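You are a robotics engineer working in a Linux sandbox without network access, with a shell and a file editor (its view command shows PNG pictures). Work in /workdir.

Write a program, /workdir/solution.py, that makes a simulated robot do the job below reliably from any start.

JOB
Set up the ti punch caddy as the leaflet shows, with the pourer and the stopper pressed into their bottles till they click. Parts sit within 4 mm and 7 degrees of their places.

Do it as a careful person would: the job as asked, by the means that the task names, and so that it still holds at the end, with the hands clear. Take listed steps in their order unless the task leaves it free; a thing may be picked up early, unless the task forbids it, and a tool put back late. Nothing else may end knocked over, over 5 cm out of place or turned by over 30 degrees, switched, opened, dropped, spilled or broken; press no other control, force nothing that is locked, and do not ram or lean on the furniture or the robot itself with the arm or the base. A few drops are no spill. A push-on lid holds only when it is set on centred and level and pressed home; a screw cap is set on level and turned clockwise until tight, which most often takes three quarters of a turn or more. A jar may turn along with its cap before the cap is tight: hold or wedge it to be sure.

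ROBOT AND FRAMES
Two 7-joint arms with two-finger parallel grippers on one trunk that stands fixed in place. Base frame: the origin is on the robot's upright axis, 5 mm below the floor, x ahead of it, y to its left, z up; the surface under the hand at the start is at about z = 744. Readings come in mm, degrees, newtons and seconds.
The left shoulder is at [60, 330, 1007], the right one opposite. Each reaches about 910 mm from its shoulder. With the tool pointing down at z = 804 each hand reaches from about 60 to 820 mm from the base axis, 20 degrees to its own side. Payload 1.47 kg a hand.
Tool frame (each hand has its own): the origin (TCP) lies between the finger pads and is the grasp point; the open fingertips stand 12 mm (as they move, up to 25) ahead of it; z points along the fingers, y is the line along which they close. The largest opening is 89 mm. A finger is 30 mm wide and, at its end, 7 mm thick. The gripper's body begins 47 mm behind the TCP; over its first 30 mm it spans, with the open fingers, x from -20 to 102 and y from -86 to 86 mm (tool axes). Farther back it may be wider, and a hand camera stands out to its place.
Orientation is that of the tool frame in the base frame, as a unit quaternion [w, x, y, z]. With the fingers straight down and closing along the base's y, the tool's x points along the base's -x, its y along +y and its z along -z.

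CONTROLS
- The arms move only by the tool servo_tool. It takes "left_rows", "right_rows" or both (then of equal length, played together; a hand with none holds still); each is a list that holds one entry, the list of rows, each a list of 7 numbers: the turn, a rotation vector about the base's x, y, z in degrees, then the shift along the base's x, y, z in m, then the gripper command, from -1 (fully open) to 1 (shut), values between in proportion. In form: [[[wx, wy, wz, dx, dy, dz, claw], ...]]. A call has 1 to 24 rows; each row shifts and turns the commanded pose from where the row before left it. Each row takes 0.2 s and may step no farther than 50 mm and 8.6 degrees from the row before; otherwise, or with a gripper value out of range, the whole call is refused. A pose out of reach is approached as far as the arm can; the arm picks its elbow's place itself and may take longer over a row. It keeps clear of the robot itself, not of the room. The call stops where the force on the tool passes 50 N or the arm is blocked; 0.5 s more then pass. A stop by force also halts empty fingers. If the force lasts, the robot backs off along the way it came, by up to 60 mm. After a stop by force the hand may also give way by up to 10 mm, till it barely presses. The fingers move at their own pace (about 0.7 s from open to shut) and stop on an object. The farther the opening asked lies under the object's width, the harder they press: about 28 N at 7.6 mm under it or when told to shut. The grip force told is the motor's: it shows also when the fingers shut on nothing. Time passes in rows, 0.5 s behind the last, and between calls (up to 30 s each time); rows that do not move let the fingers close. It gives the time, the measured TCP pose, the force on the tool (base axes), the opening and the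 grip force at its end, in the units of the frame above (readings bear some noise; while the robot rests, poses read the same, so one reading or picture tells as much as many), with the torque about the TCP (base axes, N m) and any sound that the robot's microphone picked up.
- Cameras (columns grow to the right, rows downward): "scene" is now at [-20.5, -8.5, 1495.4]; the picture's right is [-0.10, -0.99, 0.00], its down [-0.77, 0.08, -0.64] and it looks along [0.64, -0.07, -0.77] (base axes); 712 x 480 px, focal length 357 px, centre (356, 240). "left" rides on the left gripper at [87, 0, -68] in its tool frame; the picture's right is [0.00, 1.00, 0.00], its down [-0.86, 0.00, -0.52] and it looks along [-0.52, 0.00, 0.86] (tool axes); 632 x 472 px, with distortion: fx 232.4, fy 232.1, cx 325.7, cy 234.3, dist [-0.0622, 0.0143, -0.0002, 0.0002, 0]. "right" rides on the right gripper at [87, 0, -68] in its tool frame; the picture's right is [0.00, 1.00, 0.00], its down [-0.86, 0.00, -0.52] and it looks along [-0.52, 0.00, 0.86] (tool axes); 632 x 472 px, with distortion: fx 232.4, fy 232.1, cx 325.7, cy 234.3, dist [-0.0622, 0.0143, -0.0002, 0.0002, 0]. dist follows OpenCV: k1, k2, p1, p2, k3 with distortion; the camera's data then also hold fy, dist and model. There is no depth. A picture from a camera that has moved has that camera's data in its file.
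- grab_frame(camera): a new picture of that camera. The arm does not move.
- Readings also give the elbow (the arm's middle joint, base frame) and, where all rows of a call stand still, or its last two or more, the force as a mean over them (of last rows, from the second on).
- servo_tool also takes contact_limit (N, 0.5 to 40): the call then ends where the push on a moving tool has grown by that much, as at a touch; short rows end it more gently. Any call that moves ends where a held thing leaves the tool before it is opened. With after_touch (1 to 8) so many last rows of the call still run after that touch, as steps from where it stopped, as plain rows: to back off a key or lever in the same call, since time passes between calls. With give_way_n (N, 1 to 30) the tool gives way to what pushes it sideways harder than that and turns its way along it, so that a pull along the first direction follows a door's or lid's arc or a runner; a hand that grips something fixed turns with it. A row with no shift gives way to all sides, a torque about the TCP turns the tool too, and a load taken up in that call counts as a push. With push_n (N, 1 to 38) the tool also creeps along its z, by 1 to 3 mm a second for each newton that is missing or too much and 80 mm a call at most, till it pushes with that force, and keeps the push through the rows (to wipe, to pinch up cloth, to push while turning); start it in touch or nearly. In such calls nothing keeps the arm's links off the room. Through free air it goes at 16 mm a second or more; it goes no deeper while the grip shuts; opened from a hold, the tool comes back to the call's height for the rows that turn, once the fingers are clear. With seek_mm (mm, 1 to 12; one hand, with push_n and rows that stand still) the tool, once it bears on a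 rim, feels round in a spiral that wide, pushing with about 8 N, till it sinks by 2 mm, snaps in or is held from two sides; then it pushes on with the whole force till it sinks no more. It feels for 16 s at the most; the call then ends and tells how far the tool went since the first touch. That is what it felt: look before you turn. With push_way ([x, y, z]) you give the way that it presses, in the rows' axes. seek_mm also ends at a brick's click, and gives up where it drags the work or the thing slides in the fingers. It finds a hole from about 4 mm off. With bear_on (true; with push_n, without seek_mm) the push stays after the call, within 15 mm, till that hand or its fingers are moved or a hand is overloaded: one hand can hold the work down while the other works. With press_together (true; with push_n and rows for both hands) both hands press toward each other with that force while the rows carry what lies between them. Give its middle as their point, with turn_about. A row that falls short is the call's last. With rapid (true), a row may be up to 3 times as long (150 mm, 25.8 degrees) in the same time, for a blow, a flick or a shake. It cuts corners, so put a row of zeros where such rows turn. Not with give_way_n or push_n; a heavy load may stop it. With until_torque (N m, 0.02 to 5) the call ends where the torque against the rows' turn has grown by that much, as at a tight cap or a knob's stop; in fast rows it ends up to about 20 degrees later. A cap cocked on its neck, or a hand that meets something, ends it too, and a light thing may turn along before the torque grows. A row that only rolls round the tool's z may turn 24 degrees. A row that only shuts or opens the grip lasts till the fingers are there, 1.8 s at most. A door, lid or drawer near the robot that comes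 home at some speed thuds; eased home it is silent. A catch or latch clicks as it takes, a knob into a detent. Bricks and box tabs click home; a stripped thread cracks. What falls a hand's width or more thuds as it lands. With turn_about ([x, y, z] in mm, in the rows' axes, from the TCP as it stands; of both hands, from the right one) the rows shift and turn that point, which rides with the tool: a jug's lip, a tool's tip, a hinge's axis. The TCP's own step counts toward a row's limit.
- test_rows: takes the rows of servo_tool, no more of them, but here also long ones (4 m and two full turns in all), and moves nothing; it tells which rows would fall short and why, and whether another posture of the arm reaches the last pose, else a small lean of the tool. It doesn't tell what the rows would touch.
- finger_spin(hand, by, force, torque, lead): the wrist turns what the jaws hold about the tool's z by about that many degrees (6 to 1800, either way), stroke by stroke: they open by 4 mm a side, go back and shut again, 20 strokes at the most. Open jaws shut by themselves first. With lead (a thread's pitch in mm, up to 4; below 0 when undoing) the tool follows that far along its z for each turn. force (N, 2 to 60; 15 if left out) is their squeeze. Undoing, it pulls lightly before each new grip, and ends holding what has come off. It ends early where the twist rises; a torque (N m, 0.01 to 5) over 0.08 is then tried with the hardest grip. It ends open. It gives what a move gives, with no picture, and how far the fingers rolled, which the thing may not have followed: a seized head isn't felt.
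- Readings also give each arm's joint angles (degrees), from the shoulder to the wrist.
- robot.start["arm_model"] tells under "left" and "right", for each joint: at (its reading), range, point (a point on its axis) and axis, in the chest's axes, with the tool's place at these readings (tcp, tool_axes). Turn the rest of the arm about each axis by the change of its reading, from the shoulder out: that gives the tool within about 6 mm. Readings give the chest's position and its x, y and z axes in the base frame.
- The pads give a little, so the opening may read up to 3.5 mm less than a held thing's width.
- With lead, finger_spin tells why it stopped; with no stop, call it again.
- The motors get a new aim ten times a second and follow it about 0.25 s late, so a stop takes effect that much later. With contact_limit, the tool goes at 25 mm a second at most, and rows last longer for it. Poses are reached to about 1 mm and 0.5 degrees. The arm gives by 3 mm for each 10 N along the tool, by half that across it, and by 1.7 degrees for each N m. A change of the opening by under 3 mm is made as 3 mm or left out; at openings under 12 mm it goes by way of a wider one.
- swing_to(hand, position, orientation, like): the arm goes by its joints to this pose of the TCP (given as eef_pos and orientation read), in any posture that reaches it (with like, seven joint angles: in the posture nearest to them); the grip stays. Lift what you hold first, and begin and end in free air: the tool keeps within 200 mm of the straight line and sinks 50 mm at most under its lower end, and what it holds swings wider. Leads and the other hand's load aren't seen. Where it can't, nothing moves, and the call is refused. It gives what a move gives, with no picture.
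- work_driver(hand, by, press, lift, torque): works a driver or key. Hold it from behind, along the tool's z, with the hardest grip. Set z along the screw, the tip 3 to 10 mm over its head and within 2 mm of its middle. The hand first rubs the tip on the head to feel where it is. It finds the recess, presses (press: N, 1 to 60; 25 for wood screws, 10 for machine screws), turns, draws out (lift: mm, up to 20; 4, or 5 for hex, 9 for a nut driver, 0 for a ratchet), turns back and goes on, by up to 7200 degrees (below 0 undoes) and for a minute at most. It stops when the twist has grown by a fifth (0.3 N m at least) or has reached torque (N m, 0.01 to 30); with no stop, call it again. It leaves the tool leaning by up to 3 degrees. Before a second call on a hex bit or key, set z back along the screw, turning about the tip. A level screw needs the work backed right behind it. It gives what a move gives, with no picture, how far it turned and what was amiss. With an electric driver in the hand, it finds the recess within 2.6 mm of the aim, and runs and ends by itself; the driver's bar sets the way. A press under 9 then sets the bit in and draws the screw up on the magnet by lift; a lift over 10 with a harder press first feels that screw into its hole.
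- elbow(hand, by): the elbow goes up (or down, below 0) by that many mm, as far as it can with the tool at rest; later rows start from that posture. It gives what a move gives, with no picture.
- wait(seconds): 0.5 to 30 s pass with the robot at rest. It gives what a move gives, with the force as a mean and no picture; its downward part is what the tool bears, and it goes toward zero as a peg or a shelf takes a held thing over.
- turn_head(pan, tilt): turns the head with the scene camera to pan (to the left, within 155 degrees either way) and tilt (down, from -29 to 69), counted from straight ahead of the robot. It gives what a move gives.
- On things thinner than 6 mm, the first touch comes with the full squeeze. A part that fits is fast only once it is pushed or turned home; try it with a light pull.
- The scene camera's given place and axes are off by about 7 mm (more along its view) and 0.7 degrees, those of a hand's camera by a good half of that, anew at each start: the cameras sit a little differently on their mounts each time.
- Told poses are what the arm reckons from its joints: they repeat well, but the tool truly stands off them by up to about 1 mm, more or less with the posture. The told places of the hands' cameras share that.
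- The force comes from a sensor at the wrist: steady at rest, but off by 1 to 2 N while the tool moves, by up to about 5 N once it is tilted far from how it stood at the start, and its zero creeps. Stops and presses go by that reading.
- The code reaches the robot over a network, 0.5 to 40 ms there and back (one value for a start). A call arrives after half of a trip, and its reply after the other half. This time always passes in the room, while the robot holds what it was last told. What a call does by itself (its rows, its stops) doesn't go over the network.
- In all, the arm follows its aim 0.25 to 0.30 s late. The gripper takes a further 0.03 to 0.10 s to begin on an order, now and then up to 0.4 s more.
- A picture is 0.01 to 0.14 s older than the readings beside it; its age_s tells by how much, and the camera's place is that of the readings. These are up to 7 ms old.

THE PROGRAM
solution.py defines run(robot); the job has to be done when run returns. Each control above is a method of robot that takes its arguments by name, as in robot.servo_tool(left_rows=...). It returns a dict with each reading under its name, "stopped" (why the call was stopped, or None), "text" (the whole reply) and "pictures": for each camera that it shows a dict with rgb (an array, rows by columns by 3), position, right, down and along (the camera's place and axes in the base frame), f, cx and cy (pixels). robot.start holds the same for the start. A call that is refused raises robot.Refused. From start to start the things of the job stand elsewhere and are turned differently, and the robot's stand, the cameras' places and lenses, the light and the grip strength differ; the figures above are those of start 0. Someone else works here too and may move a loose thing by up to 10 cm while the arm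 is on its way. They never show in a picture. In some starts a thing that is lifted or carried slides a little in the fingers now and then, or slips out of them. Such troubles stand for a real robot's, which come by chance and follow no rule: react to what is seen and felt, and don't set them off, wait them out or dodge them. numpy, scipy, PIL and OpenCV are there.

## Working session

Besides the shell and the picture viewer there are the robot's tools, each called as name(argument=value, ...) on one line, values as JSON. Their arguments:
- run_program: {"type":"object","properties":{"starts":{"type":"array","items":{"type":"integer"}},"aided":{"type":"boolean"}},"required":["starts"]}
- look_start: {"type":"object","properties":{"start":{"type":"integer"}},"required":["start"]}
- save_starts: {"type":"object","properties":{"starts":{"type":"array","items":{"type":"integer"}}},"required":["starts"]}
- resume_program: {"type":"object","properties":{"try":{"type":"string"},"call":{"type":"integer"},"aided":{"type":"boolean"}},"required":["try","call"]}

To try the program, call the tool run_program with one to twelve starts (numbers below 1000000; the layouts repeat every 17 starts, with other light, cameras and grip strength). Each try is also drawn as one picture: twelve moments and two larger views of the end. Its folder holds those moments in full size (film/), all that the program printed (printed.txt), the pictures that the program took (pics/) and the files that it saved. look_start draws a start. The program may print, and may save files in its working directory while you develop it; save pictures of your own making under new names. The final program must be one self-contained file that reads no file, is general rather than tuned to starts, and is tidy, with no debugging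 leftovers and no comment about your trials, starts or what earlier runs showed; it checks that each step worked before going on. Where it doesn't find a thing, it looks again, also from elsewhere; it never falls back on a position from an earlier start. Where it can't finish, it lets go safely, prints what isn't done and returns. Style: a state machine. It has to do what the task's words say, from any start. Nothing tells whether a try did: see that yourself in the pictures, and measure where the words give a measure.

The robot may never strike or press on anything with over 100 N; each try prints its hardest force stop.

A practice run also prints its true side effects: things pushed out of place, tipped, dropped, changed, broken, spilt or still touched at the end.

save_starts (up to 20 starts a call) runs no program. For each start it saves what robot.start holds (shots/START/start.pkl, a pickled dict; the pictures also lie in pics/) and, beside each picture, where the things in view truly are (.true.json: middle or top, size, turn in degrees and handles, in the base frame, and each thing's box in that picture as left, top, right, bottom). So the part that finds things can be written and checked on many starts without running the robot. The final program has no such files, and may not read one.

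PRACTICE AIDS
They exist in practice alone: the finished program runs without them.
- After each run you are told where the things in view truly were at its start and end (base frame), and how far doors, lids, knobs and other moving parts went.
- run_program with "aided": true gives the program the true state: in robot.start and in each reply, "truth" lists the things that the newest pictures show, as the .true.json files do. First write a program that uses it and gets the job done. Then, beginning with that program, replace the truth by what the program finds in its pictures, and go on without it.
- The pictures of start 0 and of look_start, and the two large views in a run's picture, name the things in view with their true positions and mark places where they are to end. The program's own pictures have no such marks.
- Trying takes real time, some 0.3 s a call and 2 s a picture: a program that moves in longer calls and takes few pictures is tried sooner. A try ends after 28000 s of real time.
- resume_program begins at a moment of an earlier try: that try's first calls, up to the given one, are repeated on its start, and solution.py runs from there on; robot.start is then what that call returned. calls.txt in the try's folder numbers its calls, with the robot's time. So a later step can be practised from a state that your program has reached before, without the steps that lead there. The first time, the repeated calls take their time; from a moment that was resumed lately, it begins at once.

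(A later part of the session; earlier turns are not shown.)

View /tmp/a.png

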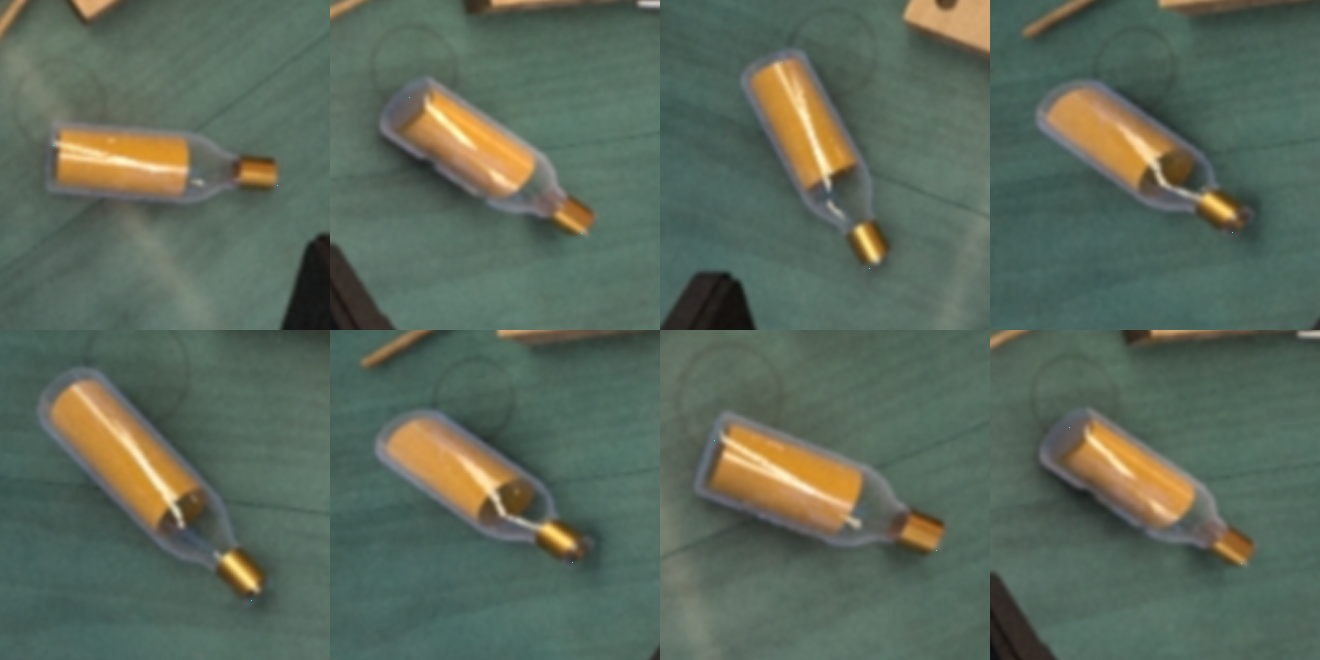

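```bash
cd /workdir && wc -l src/*.py && cat src/10_base.py src/20_kin.py src/30_shapes.py src/35_things.py
```

```text
   93 src/10_base.py
   81 src/20_kin.py
  187 src/30_shapes.py
  180 src/35_things.py
  171 src/40_view.py
  335 src/50_scene.py
  367 src/60_plan.py
  173 src/70_arm.py
  321 src/80_job.py
 1908 total
import itertools
from collections import Counter
from dataclasses import dataclass, replace
from enum import Enum, auto
from functools import cached_property, lru_cache, reduce

import cv2
import numpy as np
from scipy.spatial import cKDTree
from scipy.spatial.transform import Rotation

HANDS = ("left", "right")
UP = np.array([0.0, 0.0, 1.0])


# ---------------------------------------------------------------- geometry
# Lengths are in mm and angles in degrees. A pose is a 4 x 4 matrix.

def unit(v):
    v = np.asarray(v, float)
    return v / np.maximum(np.linalg.norm(v, axis=-1, keepdims=True), 1e-12)


def dot(a, b):
    return (a * b).sum(-1)


def wrap(angle, period=360.0):
    return (angle + period / 2) % period - period / 2


def shift(x=0.0, y=0.0, z=0.0):
    T = np.eye(4)
    T[:3, 3] = x, y, z
    return T


def turn(axis, angle):
    """The pose (or poses, for an array of angles) turned about "x", "y" or "z"."""
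    a = np.radians(angle)
    i, j = {"x": (1, 2), "y": (2, 0), "z": (0, 1)}[axis]
    T = np.zeros(np.shape(a) + (4, 4)) + np.eye(4)
    T[..., i, i] = T[..., j, j] = np.cos(a)
    T[..., j, i] = np.sin(a)
    T[..., i, j] = -np.sin(a)
    return T


def inv(T):
    return np.linalg.inv(T)


def apply(T, points):
    return np.asarray(points, float) @ T[:3, :3].T + T[:3, 3]


def nudged(T, step):
    """T shifted by step[:3] and turned about its own origin by step[3:], in outer axes."""
    out = T.copy()
    out[:3, :3] = cv2.Rodrigues(np.radians(np.asarray(step[3:], float)))[0] @ T[:3, :3]
    out[:3, 3] += step[:3]
    return out


def difference(A, B):
    """The step for which nudged(A, step) is B."""
    spin = Rotation.from_matrix(B[:3, :3] @ A[:3, :3].T).as_rotvec(degrees=True)
    return np.r_[B[:3, 3] - A[:3, 3], spin]


def heading(v):
    return float(np.degrees(np.arctan2(v[1], v[0])))


def lean(T):
    """How far the z axis of a pose is from upright."""
    return np.degrees(np.arccos(np.clip(T[..., 2, 2], -1, 1)))


def pointing(azimuth, tilt):
    """Tool attitude: fingers `tilt` from straight down toward `azimuth`, camera on top."""
    return turn("z", azimuth) @ turn("y", -tilt) @ turn("x", 180)


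def ring(radius, z, count, x=0.0):
    a = np.arange(count) * 2 * np.pi / count
    return np.c_[x + radius * np.cos(a), radius * np.sin(a), np.full(count, float(z))]


def line(a, b, count, trim=0.0):
    return np.asarray(a, float) + np.linspace(trim, 1 - trim, count)[:, None] * np.subtract(b, a)


# -------------------------------------------------------------- kinematics

class Kinematics:
    """One arm. With all joints at zero it points straight up from its shoulder."""

    LINKS = np.array([[0, 0, 0], [0, 0, 0], [0, 0, 293], [52.5, 0, 0],
                      [-77.5, 0, 342.5], [0, 0, 0], [-76, 0, 97]])
    TOOL = shift(z=149.8) @ turn("z", 180)

    def __init__(self, model, chest):
        self.shoulder = np.add(chest, model["point"][0])
        self.signs = np.where(np.arange(7) % 2, 1.0, np.sign(model["axis"][0][2]))
        self.low, self.high = np.array(model["range"], float).T

    def frames(self, q):
        """Poses of the seven links and the tool, for postures q of shape (..., 7)."""
        q = np.asarray(q, float) * self.signs
        T, out = shift(*self.shoulder), []
        for k, link in enumerate(self.LINKS):
            T = T @ shift(*link) @ turn("zy"[k % 2], q[..., k])
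            out.append(T)
        return np.stack(out + [T @ self.TOOL], axis=-3)

    def tool(self, q):
        return self.frames(q)[..., 7, :, :]

    def slack(self, q):
        """Degrees left to the nearest joint stop."""
        return np.minimum(q - self.low, self.high - q).min(-1)

    def postures(self, T):
        """The elbow-up postures that put the tool at T, and how awkward each is."""
        upper, fore = self.LINKS[2] + self.LINKS[3], self.LINKS[4]
        a, b = np.linalg.norm(upper), np.linalg.norm(fore)
        rake_a, rake_b = np.arctan2(upper[0], upper[2]), np.arctan2(-fore[0], fore[2])
        q7 = np.tile(np.arange(-168.0, 169.0, 1.5), 2)
        side = np.repeat([1.0, -1.0], len(q7) // 2)
        F6 = T @ inv(self.TOOL) @ turn("z", -q7) @ shift(*-self.LINKS[6])
        span = F6[:, :3, 3] - self.shoulder
        d = np.linalg.norm(span, axis=1)
        with np.errstate(invalid="ignore", divide="ignore"):
            q4 = np.arccos((d * d - a * a - b * b) / (2 * a * b)) + rake_a + rake_b
            cone = np.arccos((d * d + b * b - a * a) / (2 * d * b)) + rake_b
            u, v = dot(span, F6[:, :3, 2]) / d, -dot(span, F6[:, :3, 0]) / d
            q6 = np.arctan2(v, u) + side * np.arccos(np.cos(cone) / np.hypot(u, v))
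        ok = np.isfinite(q4 + q6)
        q4, q6, q7, span = np.degrees(q4[ok]), wrap(np.degrees(q6[ok])), q7[ok], span[ok]
        F5 = (F6[ok] @ turn("y", -q6))[:, :3, :3]
        forearm = F5[:, :, 2]
        hinge = unit(np.cross(span, forearm))
        q5 = np.arctan2(dot(hinge, F5[:, :, 0]), dot(hinge, F5[:, :, 1]))
        F4 = np.stack([np.cross(hinge, forearm), hinge, forearm], axis=2)
        F3 = F4 @ turn("y", -q4)[:, :3, :3]
        s = np.where(F3[:, 2, 0] <= 0, 1.0, -1.0)
        q1 = np.arctan2(s * F3[:, 1, 2], s * F3[:, 0, 2])
        q2 = s * np.arccos(np.clip(F3[:, 2, 2], -1, 1))
        q3 = np.arctan2(s * F3[:, 2, 1], -s * F3[:, 2, 0])
        q = np.c_[np.degrees([q1, q2, q3]).T, q4, np.degrees(q5), q6, q7] * self.signs
        swivel = np.degrees(np.arccos(np.clip(dot(hinge, unit(np.cross(UP, span))), -1, 1)))
        slack = self.slack(q)
        awkward = ((swivel / 45) ** 2 + (q[:, 4] / 130) ** 2 + (q7 / 150) ** 2
                   + (np.maximum(25 - slack, 0) / 12) ** 2 + (np.maximum(50 - q4, 0) / 15) ** 2)
        ok = (slack > 6) & (swivel < 75) & (q4 < 158) & (q6 < 135)
        return q[ok], awkward[ok]

    def settle(self, q, T):
        """The posture nearest to q that puts the tool at T, or None."""
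        q = np.array(q, float)
        scale = np.array([1, 1, 1, 4, 4, 4.0])
        for _ in range(30):
            F = self.frames(q)
            error = difference(F[7], T) * scale
            if np.abs(error).max() < 0.1:
                return q if self.slack(q) > 3 else None
            axes = np.array([F[k, :3, 2 - k % 2] for k in range(7)]) * self.signs[:, None]
            J = (np.c_[np.radians(np.cross(axes, F[7, :3, 3] - F[:7, :3, 3])), axes] * scale).T
            step = J.T @ np.linalg.solve(J @ J.T + 0.003 * np.eye(6), error)
            q += step * min(1.0, 12 / np.abs(step).max())
        return None


# ------------------------------------------------------------------ shapes

def box(x, y, z):
    """A solid for gap(): centre, half sizes, and the rounding of its upright edges."""
    limits = np.sort([x, y, z])
    return np.r_[limits.mean(1), np.ptp(limits, axis=1) / 2, 0]


def cylinder(radius, z):
    return np.r_[box((-radius, radius), (-radius, radius), z)[:6], radius]


def corners(solid):
    if solid[6]:
        return np.vstack([ring(solid[6], solid[2] + s * solid[5], 12) for s in (-1, 1)])
    return solid[:3] + solid[3:6] * np.array(list(itertools.product((-1, 1), repeat=3)))


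def gap(solids, points):
    """Distance from each point to each solid; negative inside."""
    d = np.abs(points[:, None] - solids[:, :3]) - solids[:, 3:6]
    x, y, z = d[..., 0] + solids[:, 6], d[..., 1] + solids[:, 6], d[..., 2]

    def outside(a, b):
        return np.hypot(np.maximum(a, 0), np.maximum(b, 0)) + np.minimum(np.maximum(a, b), 0)

    return outside(outside(x, y) - solids[:, 6], z)


def straight_edge(a, b, count):
    return np.c_[line(a, b, count, 0.08), np.tile(unit(np.subtract(b, a)), (count, 1))]


def round_edge(radius, z, count, x=0.0):
    return np.c_[ring(radius, z, count, x), np.cross(UP, ring(1, 0, count))]


def spokes(axis, count):
    u = unit(np.cross([0.1, 1, 0], axis))
    return ring(1, 0, count)[:, :2] @ [u, np.cross(axis, u)]


class Cone:
    """A round piece from a to b. An end given as a number is that height on the z axis."""

    def __init__(self, a, b, radius_a, radius_b=None):
        self.a, self.b = (np.array(p, float) if np.ndim(p) else p * UP for p in (a, b))
        self.radii = radius_a, radius_a if radius_b is None else radius_b
        self.length, self.axis = np.linalg.norm(self.b - self.a), unit(self.b - self.a)
        self.spokes = spokes(self.axis, 24 if radius_a > 5 else 8)
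        self.hull = np.vstack([self.section(0), self.section(1)])

    def section(self, t):
        return self.a + t * (self.b - self.a) + np.interp(t, (0, 1), self.radii) * self.spokes

    def surface(self):
        pitch, skip = (12, 1) if self.radii[0] > 15 else (5, 2)
        steps = np.linspace(0, 1, 2 + int(self.length / pitch))
        return np.vstack([self.section(t)[::skip] for t in steps])

    def edges(self, eye):
        """Both end rims, and the two flanks as they are seen from the eye."""
        (ra, rb), height = self.radii, dot(eye - self.a, self.axis)
        toward = eye - self.a - height * self.axis
        c = (ra + (rb - ra) * height / self.length) / (np.linalg.norm(toward) + 1e-9)
        found = [np.c_[self.hull, np.tile(np.cross(self.axis, self.spokes), (2, 1))]]
        for side in (-1, 1) if abs(c) < 1 else ():
            out = c * unit(toward) + side * np.sqrt(1 - c * c) * np.cross(self.axis, unit(toward))
            found.append(straight_edge(self.a + ra * out, self.b + rb * out,
                                       int(2 * self.length ** 0.6)))
        return np.vstack(found)


class Dome(Cone):
    """Half an ellipsoid on its flat side."""

    def __init__(self, radius, height):
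        super().__init__(0, height, radius)
        self.scale = np.array([radius, radius, height])
        self.hull = np.vstack([ring(np.cos(a), np.sin(a), 24) for a in np.linspace(0, 1.4, 7)]) * self.scale

    def surface(self):
        return self.hull

    def edges(self, eye):
        eye = eye / self.scale
        around = spokes(unit(eye), 48)
        points = (eye / dot(eye, eye) + np.sqrt(abs(1 - 1 / dot(eye, eye))) * around) * self.scale
        outline = np.c_[points, unit(np.cross(eye, around) * self.scale)]
        return np.vstack([outline[points[:, 2] > 0], round_edge(self.scale[0], 0, 48)])


class Slab:
    """A board `length` long in x, with its top face from a to b (each y, z)."""

    def __init__(self, length, a, b, depth, pitch):
        self.top = np.array([(-length / 2, *a), (length / 2, *a), (length / 2, *b), (-length / 2, *b)])
        self.hull = np.vstack([self.top, self.top - depth * UP])
        self.depth, self.pitch = depth, pitch

    def sides(self):
        for a, b in zip(self.top, np.roll(self.top, -1, axis=0)):
            yield a, b, 2 + int(np.linalg.norm(b - a) / self.pitch)

    def surface(self):
        (a, b, n), (_, c, m), _, _ = self.sides()
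        face = line(a, b, n // 2)[:, None] + line(0 * b, c - b, m // 2)
        rim = np.vstack([line(*side) for side in self.sides()])
        drops = np.linspace(0, self.depth, round(1.2 + self.depth / 12))
        return np.vstack([face.reshape(-1, 3)] + [rim - drop * UP for drop in drops])

    def edges(self, eye):
        return np.vstack([straight_edge(*side) for side in self.sides()])


class Shape:
    """A rigid thing made of convex pieces, with further edges marked on it, and its colour if it has but one."""

    def __init__(self, pieces, marks=(), colour=None):
        self.pieces, self.marks, self.colour = pieces, list(marks), colour

    @cached_property
    def cloud(self):
        return np.vstack([piece.surface() for piece in self.pieces])

    @cached_property
    def solids(self):
        return np.array([box(*zip(p.hull.min(0), p.hull.max(0))) if p.b[:2].any()
                         else cylinder(max(p.radii), (p.a[2], p.b[2])) for p in self.pieces])

    def edges(self, eye):
        """Rows of point and direction: the marks, and the outline as seen from the eye."""
        along = unit(-eye)
        right = unit(np.cross(along, [0.3, 0.5, 0.8]))
        axes = np.c_[right, np.cross(along, right), along]

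        def flat(points):
            p = (points - eye) @ axes
            return (p[:, :2] * np.linalg.norm(eye) / np.maximum(p[:, 2:], 1)).astype(np.float32)

        hulls = [cv2.convexHull(flat(piece.hull)) for piece in self.pieces]
        found = list(self.marks)
        for piece, hull in zip(self.pieces, hulls):
            back = ((piece.hull - eye) @ along).max() + 1
            found = [mark[[depth < back or cv2.pointPolygonTest(hull, p, False) < 0 for depth, p in
                           zip((mark[:, :3] - eye) @ along, flat(mark[:, :3]).tolist())]] for mark in found]
        for piece, own in zip(self.pieces, hulls):
            edge = piece.edges(eye)
            found.append(edge[[all(cv2.pointPolygonTest(hull, p, True) < (0.05 if hull is own else 0.2)
                                   for hull in hulls) or isinstance(piece, Slab)
                               for p in flat(edge[:, :3]).tolist()]])
        return np.vstack(found)


def fingertip(width):
    """How far the fingertips stand ahead of the TCP at that opening."""
    return np.interp(width, (15, 25, 40, 50, 60, 70, 80, 89),
                     (24.5, 24.4, 23.6, 22.4, 20.7, 18.3, 15.2, 11.7))


@lru_cache(64)
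def gripper(width):
    """The hand's solids in the tool frame; the first four are the fingers."""
    tip, y = fingertip(width), width / 2
    steps = ((15.5, y, y + 7, 0, 15), (15.5, y, y + 14, 15, 48), (18, y + 3, y + 24, 42, 62),
             (16, 14, 54 + 0.36 * width, 60, 95))
    solids = [box((-x, x), (s * inner, s * outer), (tip - back, tip - front))
              for x, inner, outer, front, back in steps for s in (-1, 1)]
    return np.array(solids + [
        box((-24, 27), (-54, 54), (-80, -47)), box((-38, 38), (-54, 54), (-175, -80)),
        box((-55, -30), (-18, 18), (-118, -80)), box((68, 108), (-22, 22), (-104, -61)),
        box((35, 90), (-20, 20), (-128, -92))])


def finger_edges(width):
    """The edges of the hand that its own camera sees."""
    tip, edges = fingertip(width), [straight_edge((27.1, -20, -47), (27.1, 20, -47), 14)]
    for s in (-1, 1):
        y = s * (width / 2 + 0.1)
        outer = s * (width / 2 + 7.05)
        edges += [straight_edge((-9, y, tip), (9, y, tip), 10),
                  straight_edge((-14.9, y, tip - 9), (-14.9, y, tip - 37), 14),
                  straight_edge((15.7, y + 3 * s, tip - 1.3), (15.7, y + 6 * s, tip - 1.3), 4),
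                  straight_edge((15.7, outer, tip - 3), (15.7, outer, tip - 15), 8)]
    return Shape([], edges)


# ------------------------------------------------------------------ things

@dataclass(eq=False)
class Kind:
    """What is known of a thing beforehand, in its own frame."""
    shape: Shape
    probes: list                    # (colour, points); the first does not depend on its turn
    pitch: tuple                    # steps of the search for it, in mm and degrees
    rests: tuple = (np.eye(4),)     # the ways it can rest on the table
    look: Shape = None              # what shows in pictures, where that is not its shape
    label: tuple = None             # the radius and the weights of its label

    @property
    def tall(self):
        return self.shape.cloud[:, 2].max() > 100

    def rests_like(self, pose):
        """The rests that lean about like the pose, the likest first."""
        rests = sorted(self.rests, key=lambda rest: -dot(rest[2, :3], pose[2, :3]))
        return [rest for rest in rests if abs(lean(rest) - lean(rests[0])) < 9]

    def resting(self, rest):
        return shift(z=-apply(rest, self.shape.cloud)[:, 2].min()) @ rest


@dataclass(eq=False)
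class Thing:
    kind: Kind
    pose: np.ndarray


def spine(low, high, count=4):
    return line(low * UP, high * UP, count)


def border(x, y, z, count=8):
    ends = [line((s * x, -y / 2, z), (s * x, y / 2, z), 3) for s in (-1, 1)]
    return np.vstack(ends + [line((-x, s * y, z), (x, s * y, z), count) for s in (-1, 1)])


def board(length, depth, height, holes=()):
    return Shape([Slab(length, (-depth / 2, height), (depth / 2, height), height, 6)],
                 [round_edge(r, height, int(8 + r), x) for x, r in holes])


def bottle(radius, shoulder, neck_radius, neck, top, level, liquid, label):
    body = [Cone(0, shoulder, radius), Cone(shoulder, neck, radius, neck_radius), Cone(neck, top, neck_radius)]
    marks = [round_edge(radius - 3.8, level, 48), round_edge(neck_radius, top - 4, 24),
             round_edge(neck_radius - 0.2, top, 12)]
    probes = [(liquid, ring(radius - 8, level, 8)), ("foil", spine(neck - 6, neck + 8)),
              ("not table", spine(top - 8, top, 2))]
    return Kind(Shape(body), probes, (8, 15), (np.eye(4), LYING @ shift(z=-level)),
                Shape([Cone(neck, top - 4, neck_radius)], marks), (radius + 0.2, label))


def page(across, heights):
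    return np.vstack([line((-across, 0.56 * z - 97, z), (across, 0.56 * z - 97, z), 6) for z in heights])


LYING = turn("y", 90)
SEATS = {"rum": (-121.2, 26.85), "syrup": (-47.2, 22.1), "lime": (19.1, 27.0),
         "glass": (88.8, 23.4), "stick": (144.2, 3.95)}
BEND, SPOUT = (-1.7, 0, 43), (-12.1, 0, 60)
PRONGS = ring(14.8, 191.4, 5)

# A label spans LABEL_ARC to either side of its bottle's -y. It is told from the glass by the tones
# at some heights, weighted as here: on the label their sum exceeds LABEL_LEVEL.
LABEL_ARC, LABEL_LEVEL = 70, 0.27
RUM_LABEL = {39: (-1.2, 0, -1.4), 43: (-1.2, 0, -1.4), 49: (0, 0, 1.15), 52: (0, 0, 1.15)}
SYRUP_LABEL = dict.fromkeys((32, 42, 47), (0.47, -1.4, 0.83))

KINDS = {
    "caddy": Kind(
        board(336, 90, 36, SEATS.values()),
        [("walnut", ring(30, 36, 6)), ("walnut", border(160, 37, 36)), ("table", border(186, 66, 0)),
         ("hollow", np.vstack([ring(17, 36, 8, SEATS[name][0]) for name in ("rum", "syrup", "glass")]))],
        (14, 10)),
    "leaflet": Kind(
        Shape([Slab(420, (0.56 * z - 97, z), (0.56 * z - 60, z + 66), 2, 15) for z in range(1, 200, 66)]
              + [Slab(420, (-97, 2), (97, 2), 2, 30), Slab(260, (15, 200), (97, 2), 2, 30)]),
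        [("paper", ring(30, 170, 4)), ("paper", page(200, (10, 90, 170, 255))),
         ("not paper", np.vstack([page(200, (-18, 283)), page(228, (40, 130, 220))[[0, 5, 6, 11, 12, 17]]]))],
        (25, 10), look=Shape([Slab(420, (-97, 2), (51, 265), 2, 15)])),
    "block": Kind(
        board(180, 52, 29),
        [("pale", ring(16, 29, 6)), ("pale", border(85, 21, 29)), ("not pale", border(106, 42, 15))],
        (8, 10)),
    "rum": bottle(26, 108, 12.6, 140, 170, 97.6, "amber", RUM_LABEL),
    "syrup": bottle(21, 75, 11.3, 102.5, 125, 69.8, "ruby", SYRUP_LABEL),
    "lime": Kind(
        Shape([Dome(25.4, 24)], colour="lime"),
        [("lime", ring(18, 6, 8)), ("not lime", ring(34, 6, 8))],
        (8, 360)),
    "stopper": Kind(
        Shape([Cone(-14.5, -13, 5, 6), Cone(-13, 0, 6), Cone(0, 12.5, 11.9), Cone(12.5, 14, 11.9, 10.5)]),
        [("red", spine(6, 8, 2)), ("red", ring(8, 8, 6)), ("cork", spine(-13, -8, 3))],
        (5, 20), tuple(turn("y", a) @ shift(z=-7) for a in (90, 180))),
    "pourer": Kind(
        Shape([Cone(-17.6, -15.5, 5.6, 6.9), Cone(-15.5, 0, 6.9), Cone(0, 12, 12.75), Cone(12, 16.5, 12.3, 4),
               Cone(16.5, 38, 4.1, 3.55), Cone(38, BEND, 3.55, 3.35), Cone(BEND, SPOUT, 3.35, 2.3)]),
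        [("black", ring(7, 5, 4)), ("black", np.vstack([ring(9, 5, 6), spine(-16, -8)])),
         ("steel", np.vstack([spine(22, 42), line(BEND, SPOUT, 4, 0.15)])),
         ("not black", np.vstack([ring(21, 5, 8), ring(8, 28, 4), spine(-30, -26, 2)]))],
        (5, 8), tuple(LYING @ turn("z", a) @ shift(z=-5) for a in (148, -148))),
    "stick": Kind(
        Shape([Cone(0, 4, 2.2, 3.6), Cone(4, 185.5, 3.6)] + [Cone(185.5, p, 1.75) for p in PRONGS]),
        [("pale", spine(90, 94, 2)), ("pale", spine(20, 180, 9)), ("cork", ring(9, 189, 5)),
         ("cork", spine(3, 8, 2)), ("not cork", spine(-9, -5, 2)),
         ("not cork", np.vstack([ring(14, z, 4)[1::2] for z in (10, 60, 110, 160)]))],
        (5, 4), (turn("y", 86.6) @ shift(z=-92), turn("y", 87.4) @ turn("z", 36) @ shift(z=-92))),
    "glass": Kind(
        Shape([Cone(0, 70, 21, 28)]),
        [("rim", ring(27.5, 67, 12)), ("rim", ring(27.5, 67, 30)),
         ("not rim", np.vstack([ring(17, 67, 8), ring(38, 67, 12)])), ("table", ring(14, 50, 6))],
        (4, 20), (np.eye(4), turn("y", 84.3) @ shift(z=-68)),
        Shape([], [round_edge(28, 70, 48), round_edge(27.25, 62.8, 32)])),
}


@dataclass
class Part:
    """Where a part belongs, and how it can be held.

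    A hold is the tool's tilt from the part's axis, a height on that axis, and how far that point
    lies from the fingertips and from the pads' lower side. A pinch only serves to move a lying
    part to a better spot: it is a height on the axis, the width there, and the jaws' skew.
    """
    base: str                       # the thing that takes it
    seat: np.ndarray                # its pose in that thing's frame
    depth: float                    # how far it goes in
    entered: float                  # the height over its seat below which it may be let go
    period: int                     # the turn after which it looks the same; 0 if it is round
    width: float                    # at a hold
    holds: list
    pinches: tuple = ()
    cap: float = 0                  # the height at which it is pressed home, if it has to be
    twists: tuple = ()              # its holds once it is seated, where those differ
    grip: float = 0                 # the opening to which the jaws close on it; more if it is soft


def neck_holds(z, half):
    shares = (0, 1, 2), (15, 0.9, 1.5), (30, 0.85, 1.1), (45, 0.85, 0.85), (60, 1.1, 0.85), (75, 1.3, 0.9)
    return [(tilt, z, half * tip, min(half * side, 15)) for tilt, tip, side in shares]


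def collar_holds(z):
    return [(90, z, 9, 8), (75, z, 5.5, 13), (60, z, 6, 22), (45, z, 6, 23), (25, z, 4, 10), (0, z, 5, 15)]


PARTS = {
    "rum": Part("caddy", shift(SEATS["rum"][0], 0, 14), 24, 10, 360, 24.6, neck_holds(158, 12)),
    "pourer": Part("rum", shift(z=170), 18, 13.5, 360, 25.6, collar_holds(6),
                   [(6, 25.6, 0), (6, 28, 25), (-10, 13.8, 0), (30, 6.4, 0)], 15,
                   [(0, 6, 3.5, 15), (15, 6, 3, 10), (30, 7, 4, 8), (45, 7, 4, 6), (90, 6, 9, 3.5)]),
    "syrup": Part("caddy", shift(SEATS["syrup"][0], 0, 18), 20, 9, 360, 22.2, neck_holds(116, 9)),
    "stopper": Part("syrup", shift(z=125), 15, 11, 0, 23.6, collar_holds(7),
                    [(8, 23.6, 0), (0, 29, 90), (-9, 12, 0), (7, 27, 30), (7, 26.5, 45), (-4, 33, 60)], 14),
    "lime": Part("caddy", shift(SEATS["lime"][0], 0, 33), 5, 9, 0, 51,
                 [(0, 6, 3, 15), (15, 7.5, 3, 8), (30, 8.5, 4, 6), (45, 9.2, 5, 5), (60, 8.6, 6, 4)], grip=47.5),
    "glass": Part("caddy", shift(SEATS["glass"][0], 0, 24), 14, 7, 0, 56,
                  [(tilt, 68, 16, 15) for tilt in range(0, 61, 15)] + [(75, 54, 14, 15), (90, 50, 14, 15)]),
    "stick": Part("caddy", shift(SEATS["stick"][0], 0, 7), 31, 15, 72, 7,
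                  [(90, 125, 6.5, 15), (90, 100, 5, 15), (75, 145, 5.5, 19), (60, 150, 5.5, 23)],
                  [(150, 7, 0), (110, 7, 0), (70, 7, 0)]),
}

# From where a seated part is measured: the height looked at, the camera's distance and elevation,
# its best bearings in the part's frame, and the least number of such views.
AROUND = range(0, 360, 30)
SIGHTS = {
    "rum": (90, 180, 42, (-25, -155), 1),
    "pourer": (25, 105, 42, (150, 210, 180, 300, 330), 2),
    "syrup": (60, 160, 42, (-25, -155), 1),
    "stopper": (5, 130, 55, AROUND, 0),
    "lime": (10, 170, 62, AROUND, 0),
    "glass": (55, 170, 62, AROUND, 0),
    "stick": (175, 120, 55, AROUND, 1),
}
```

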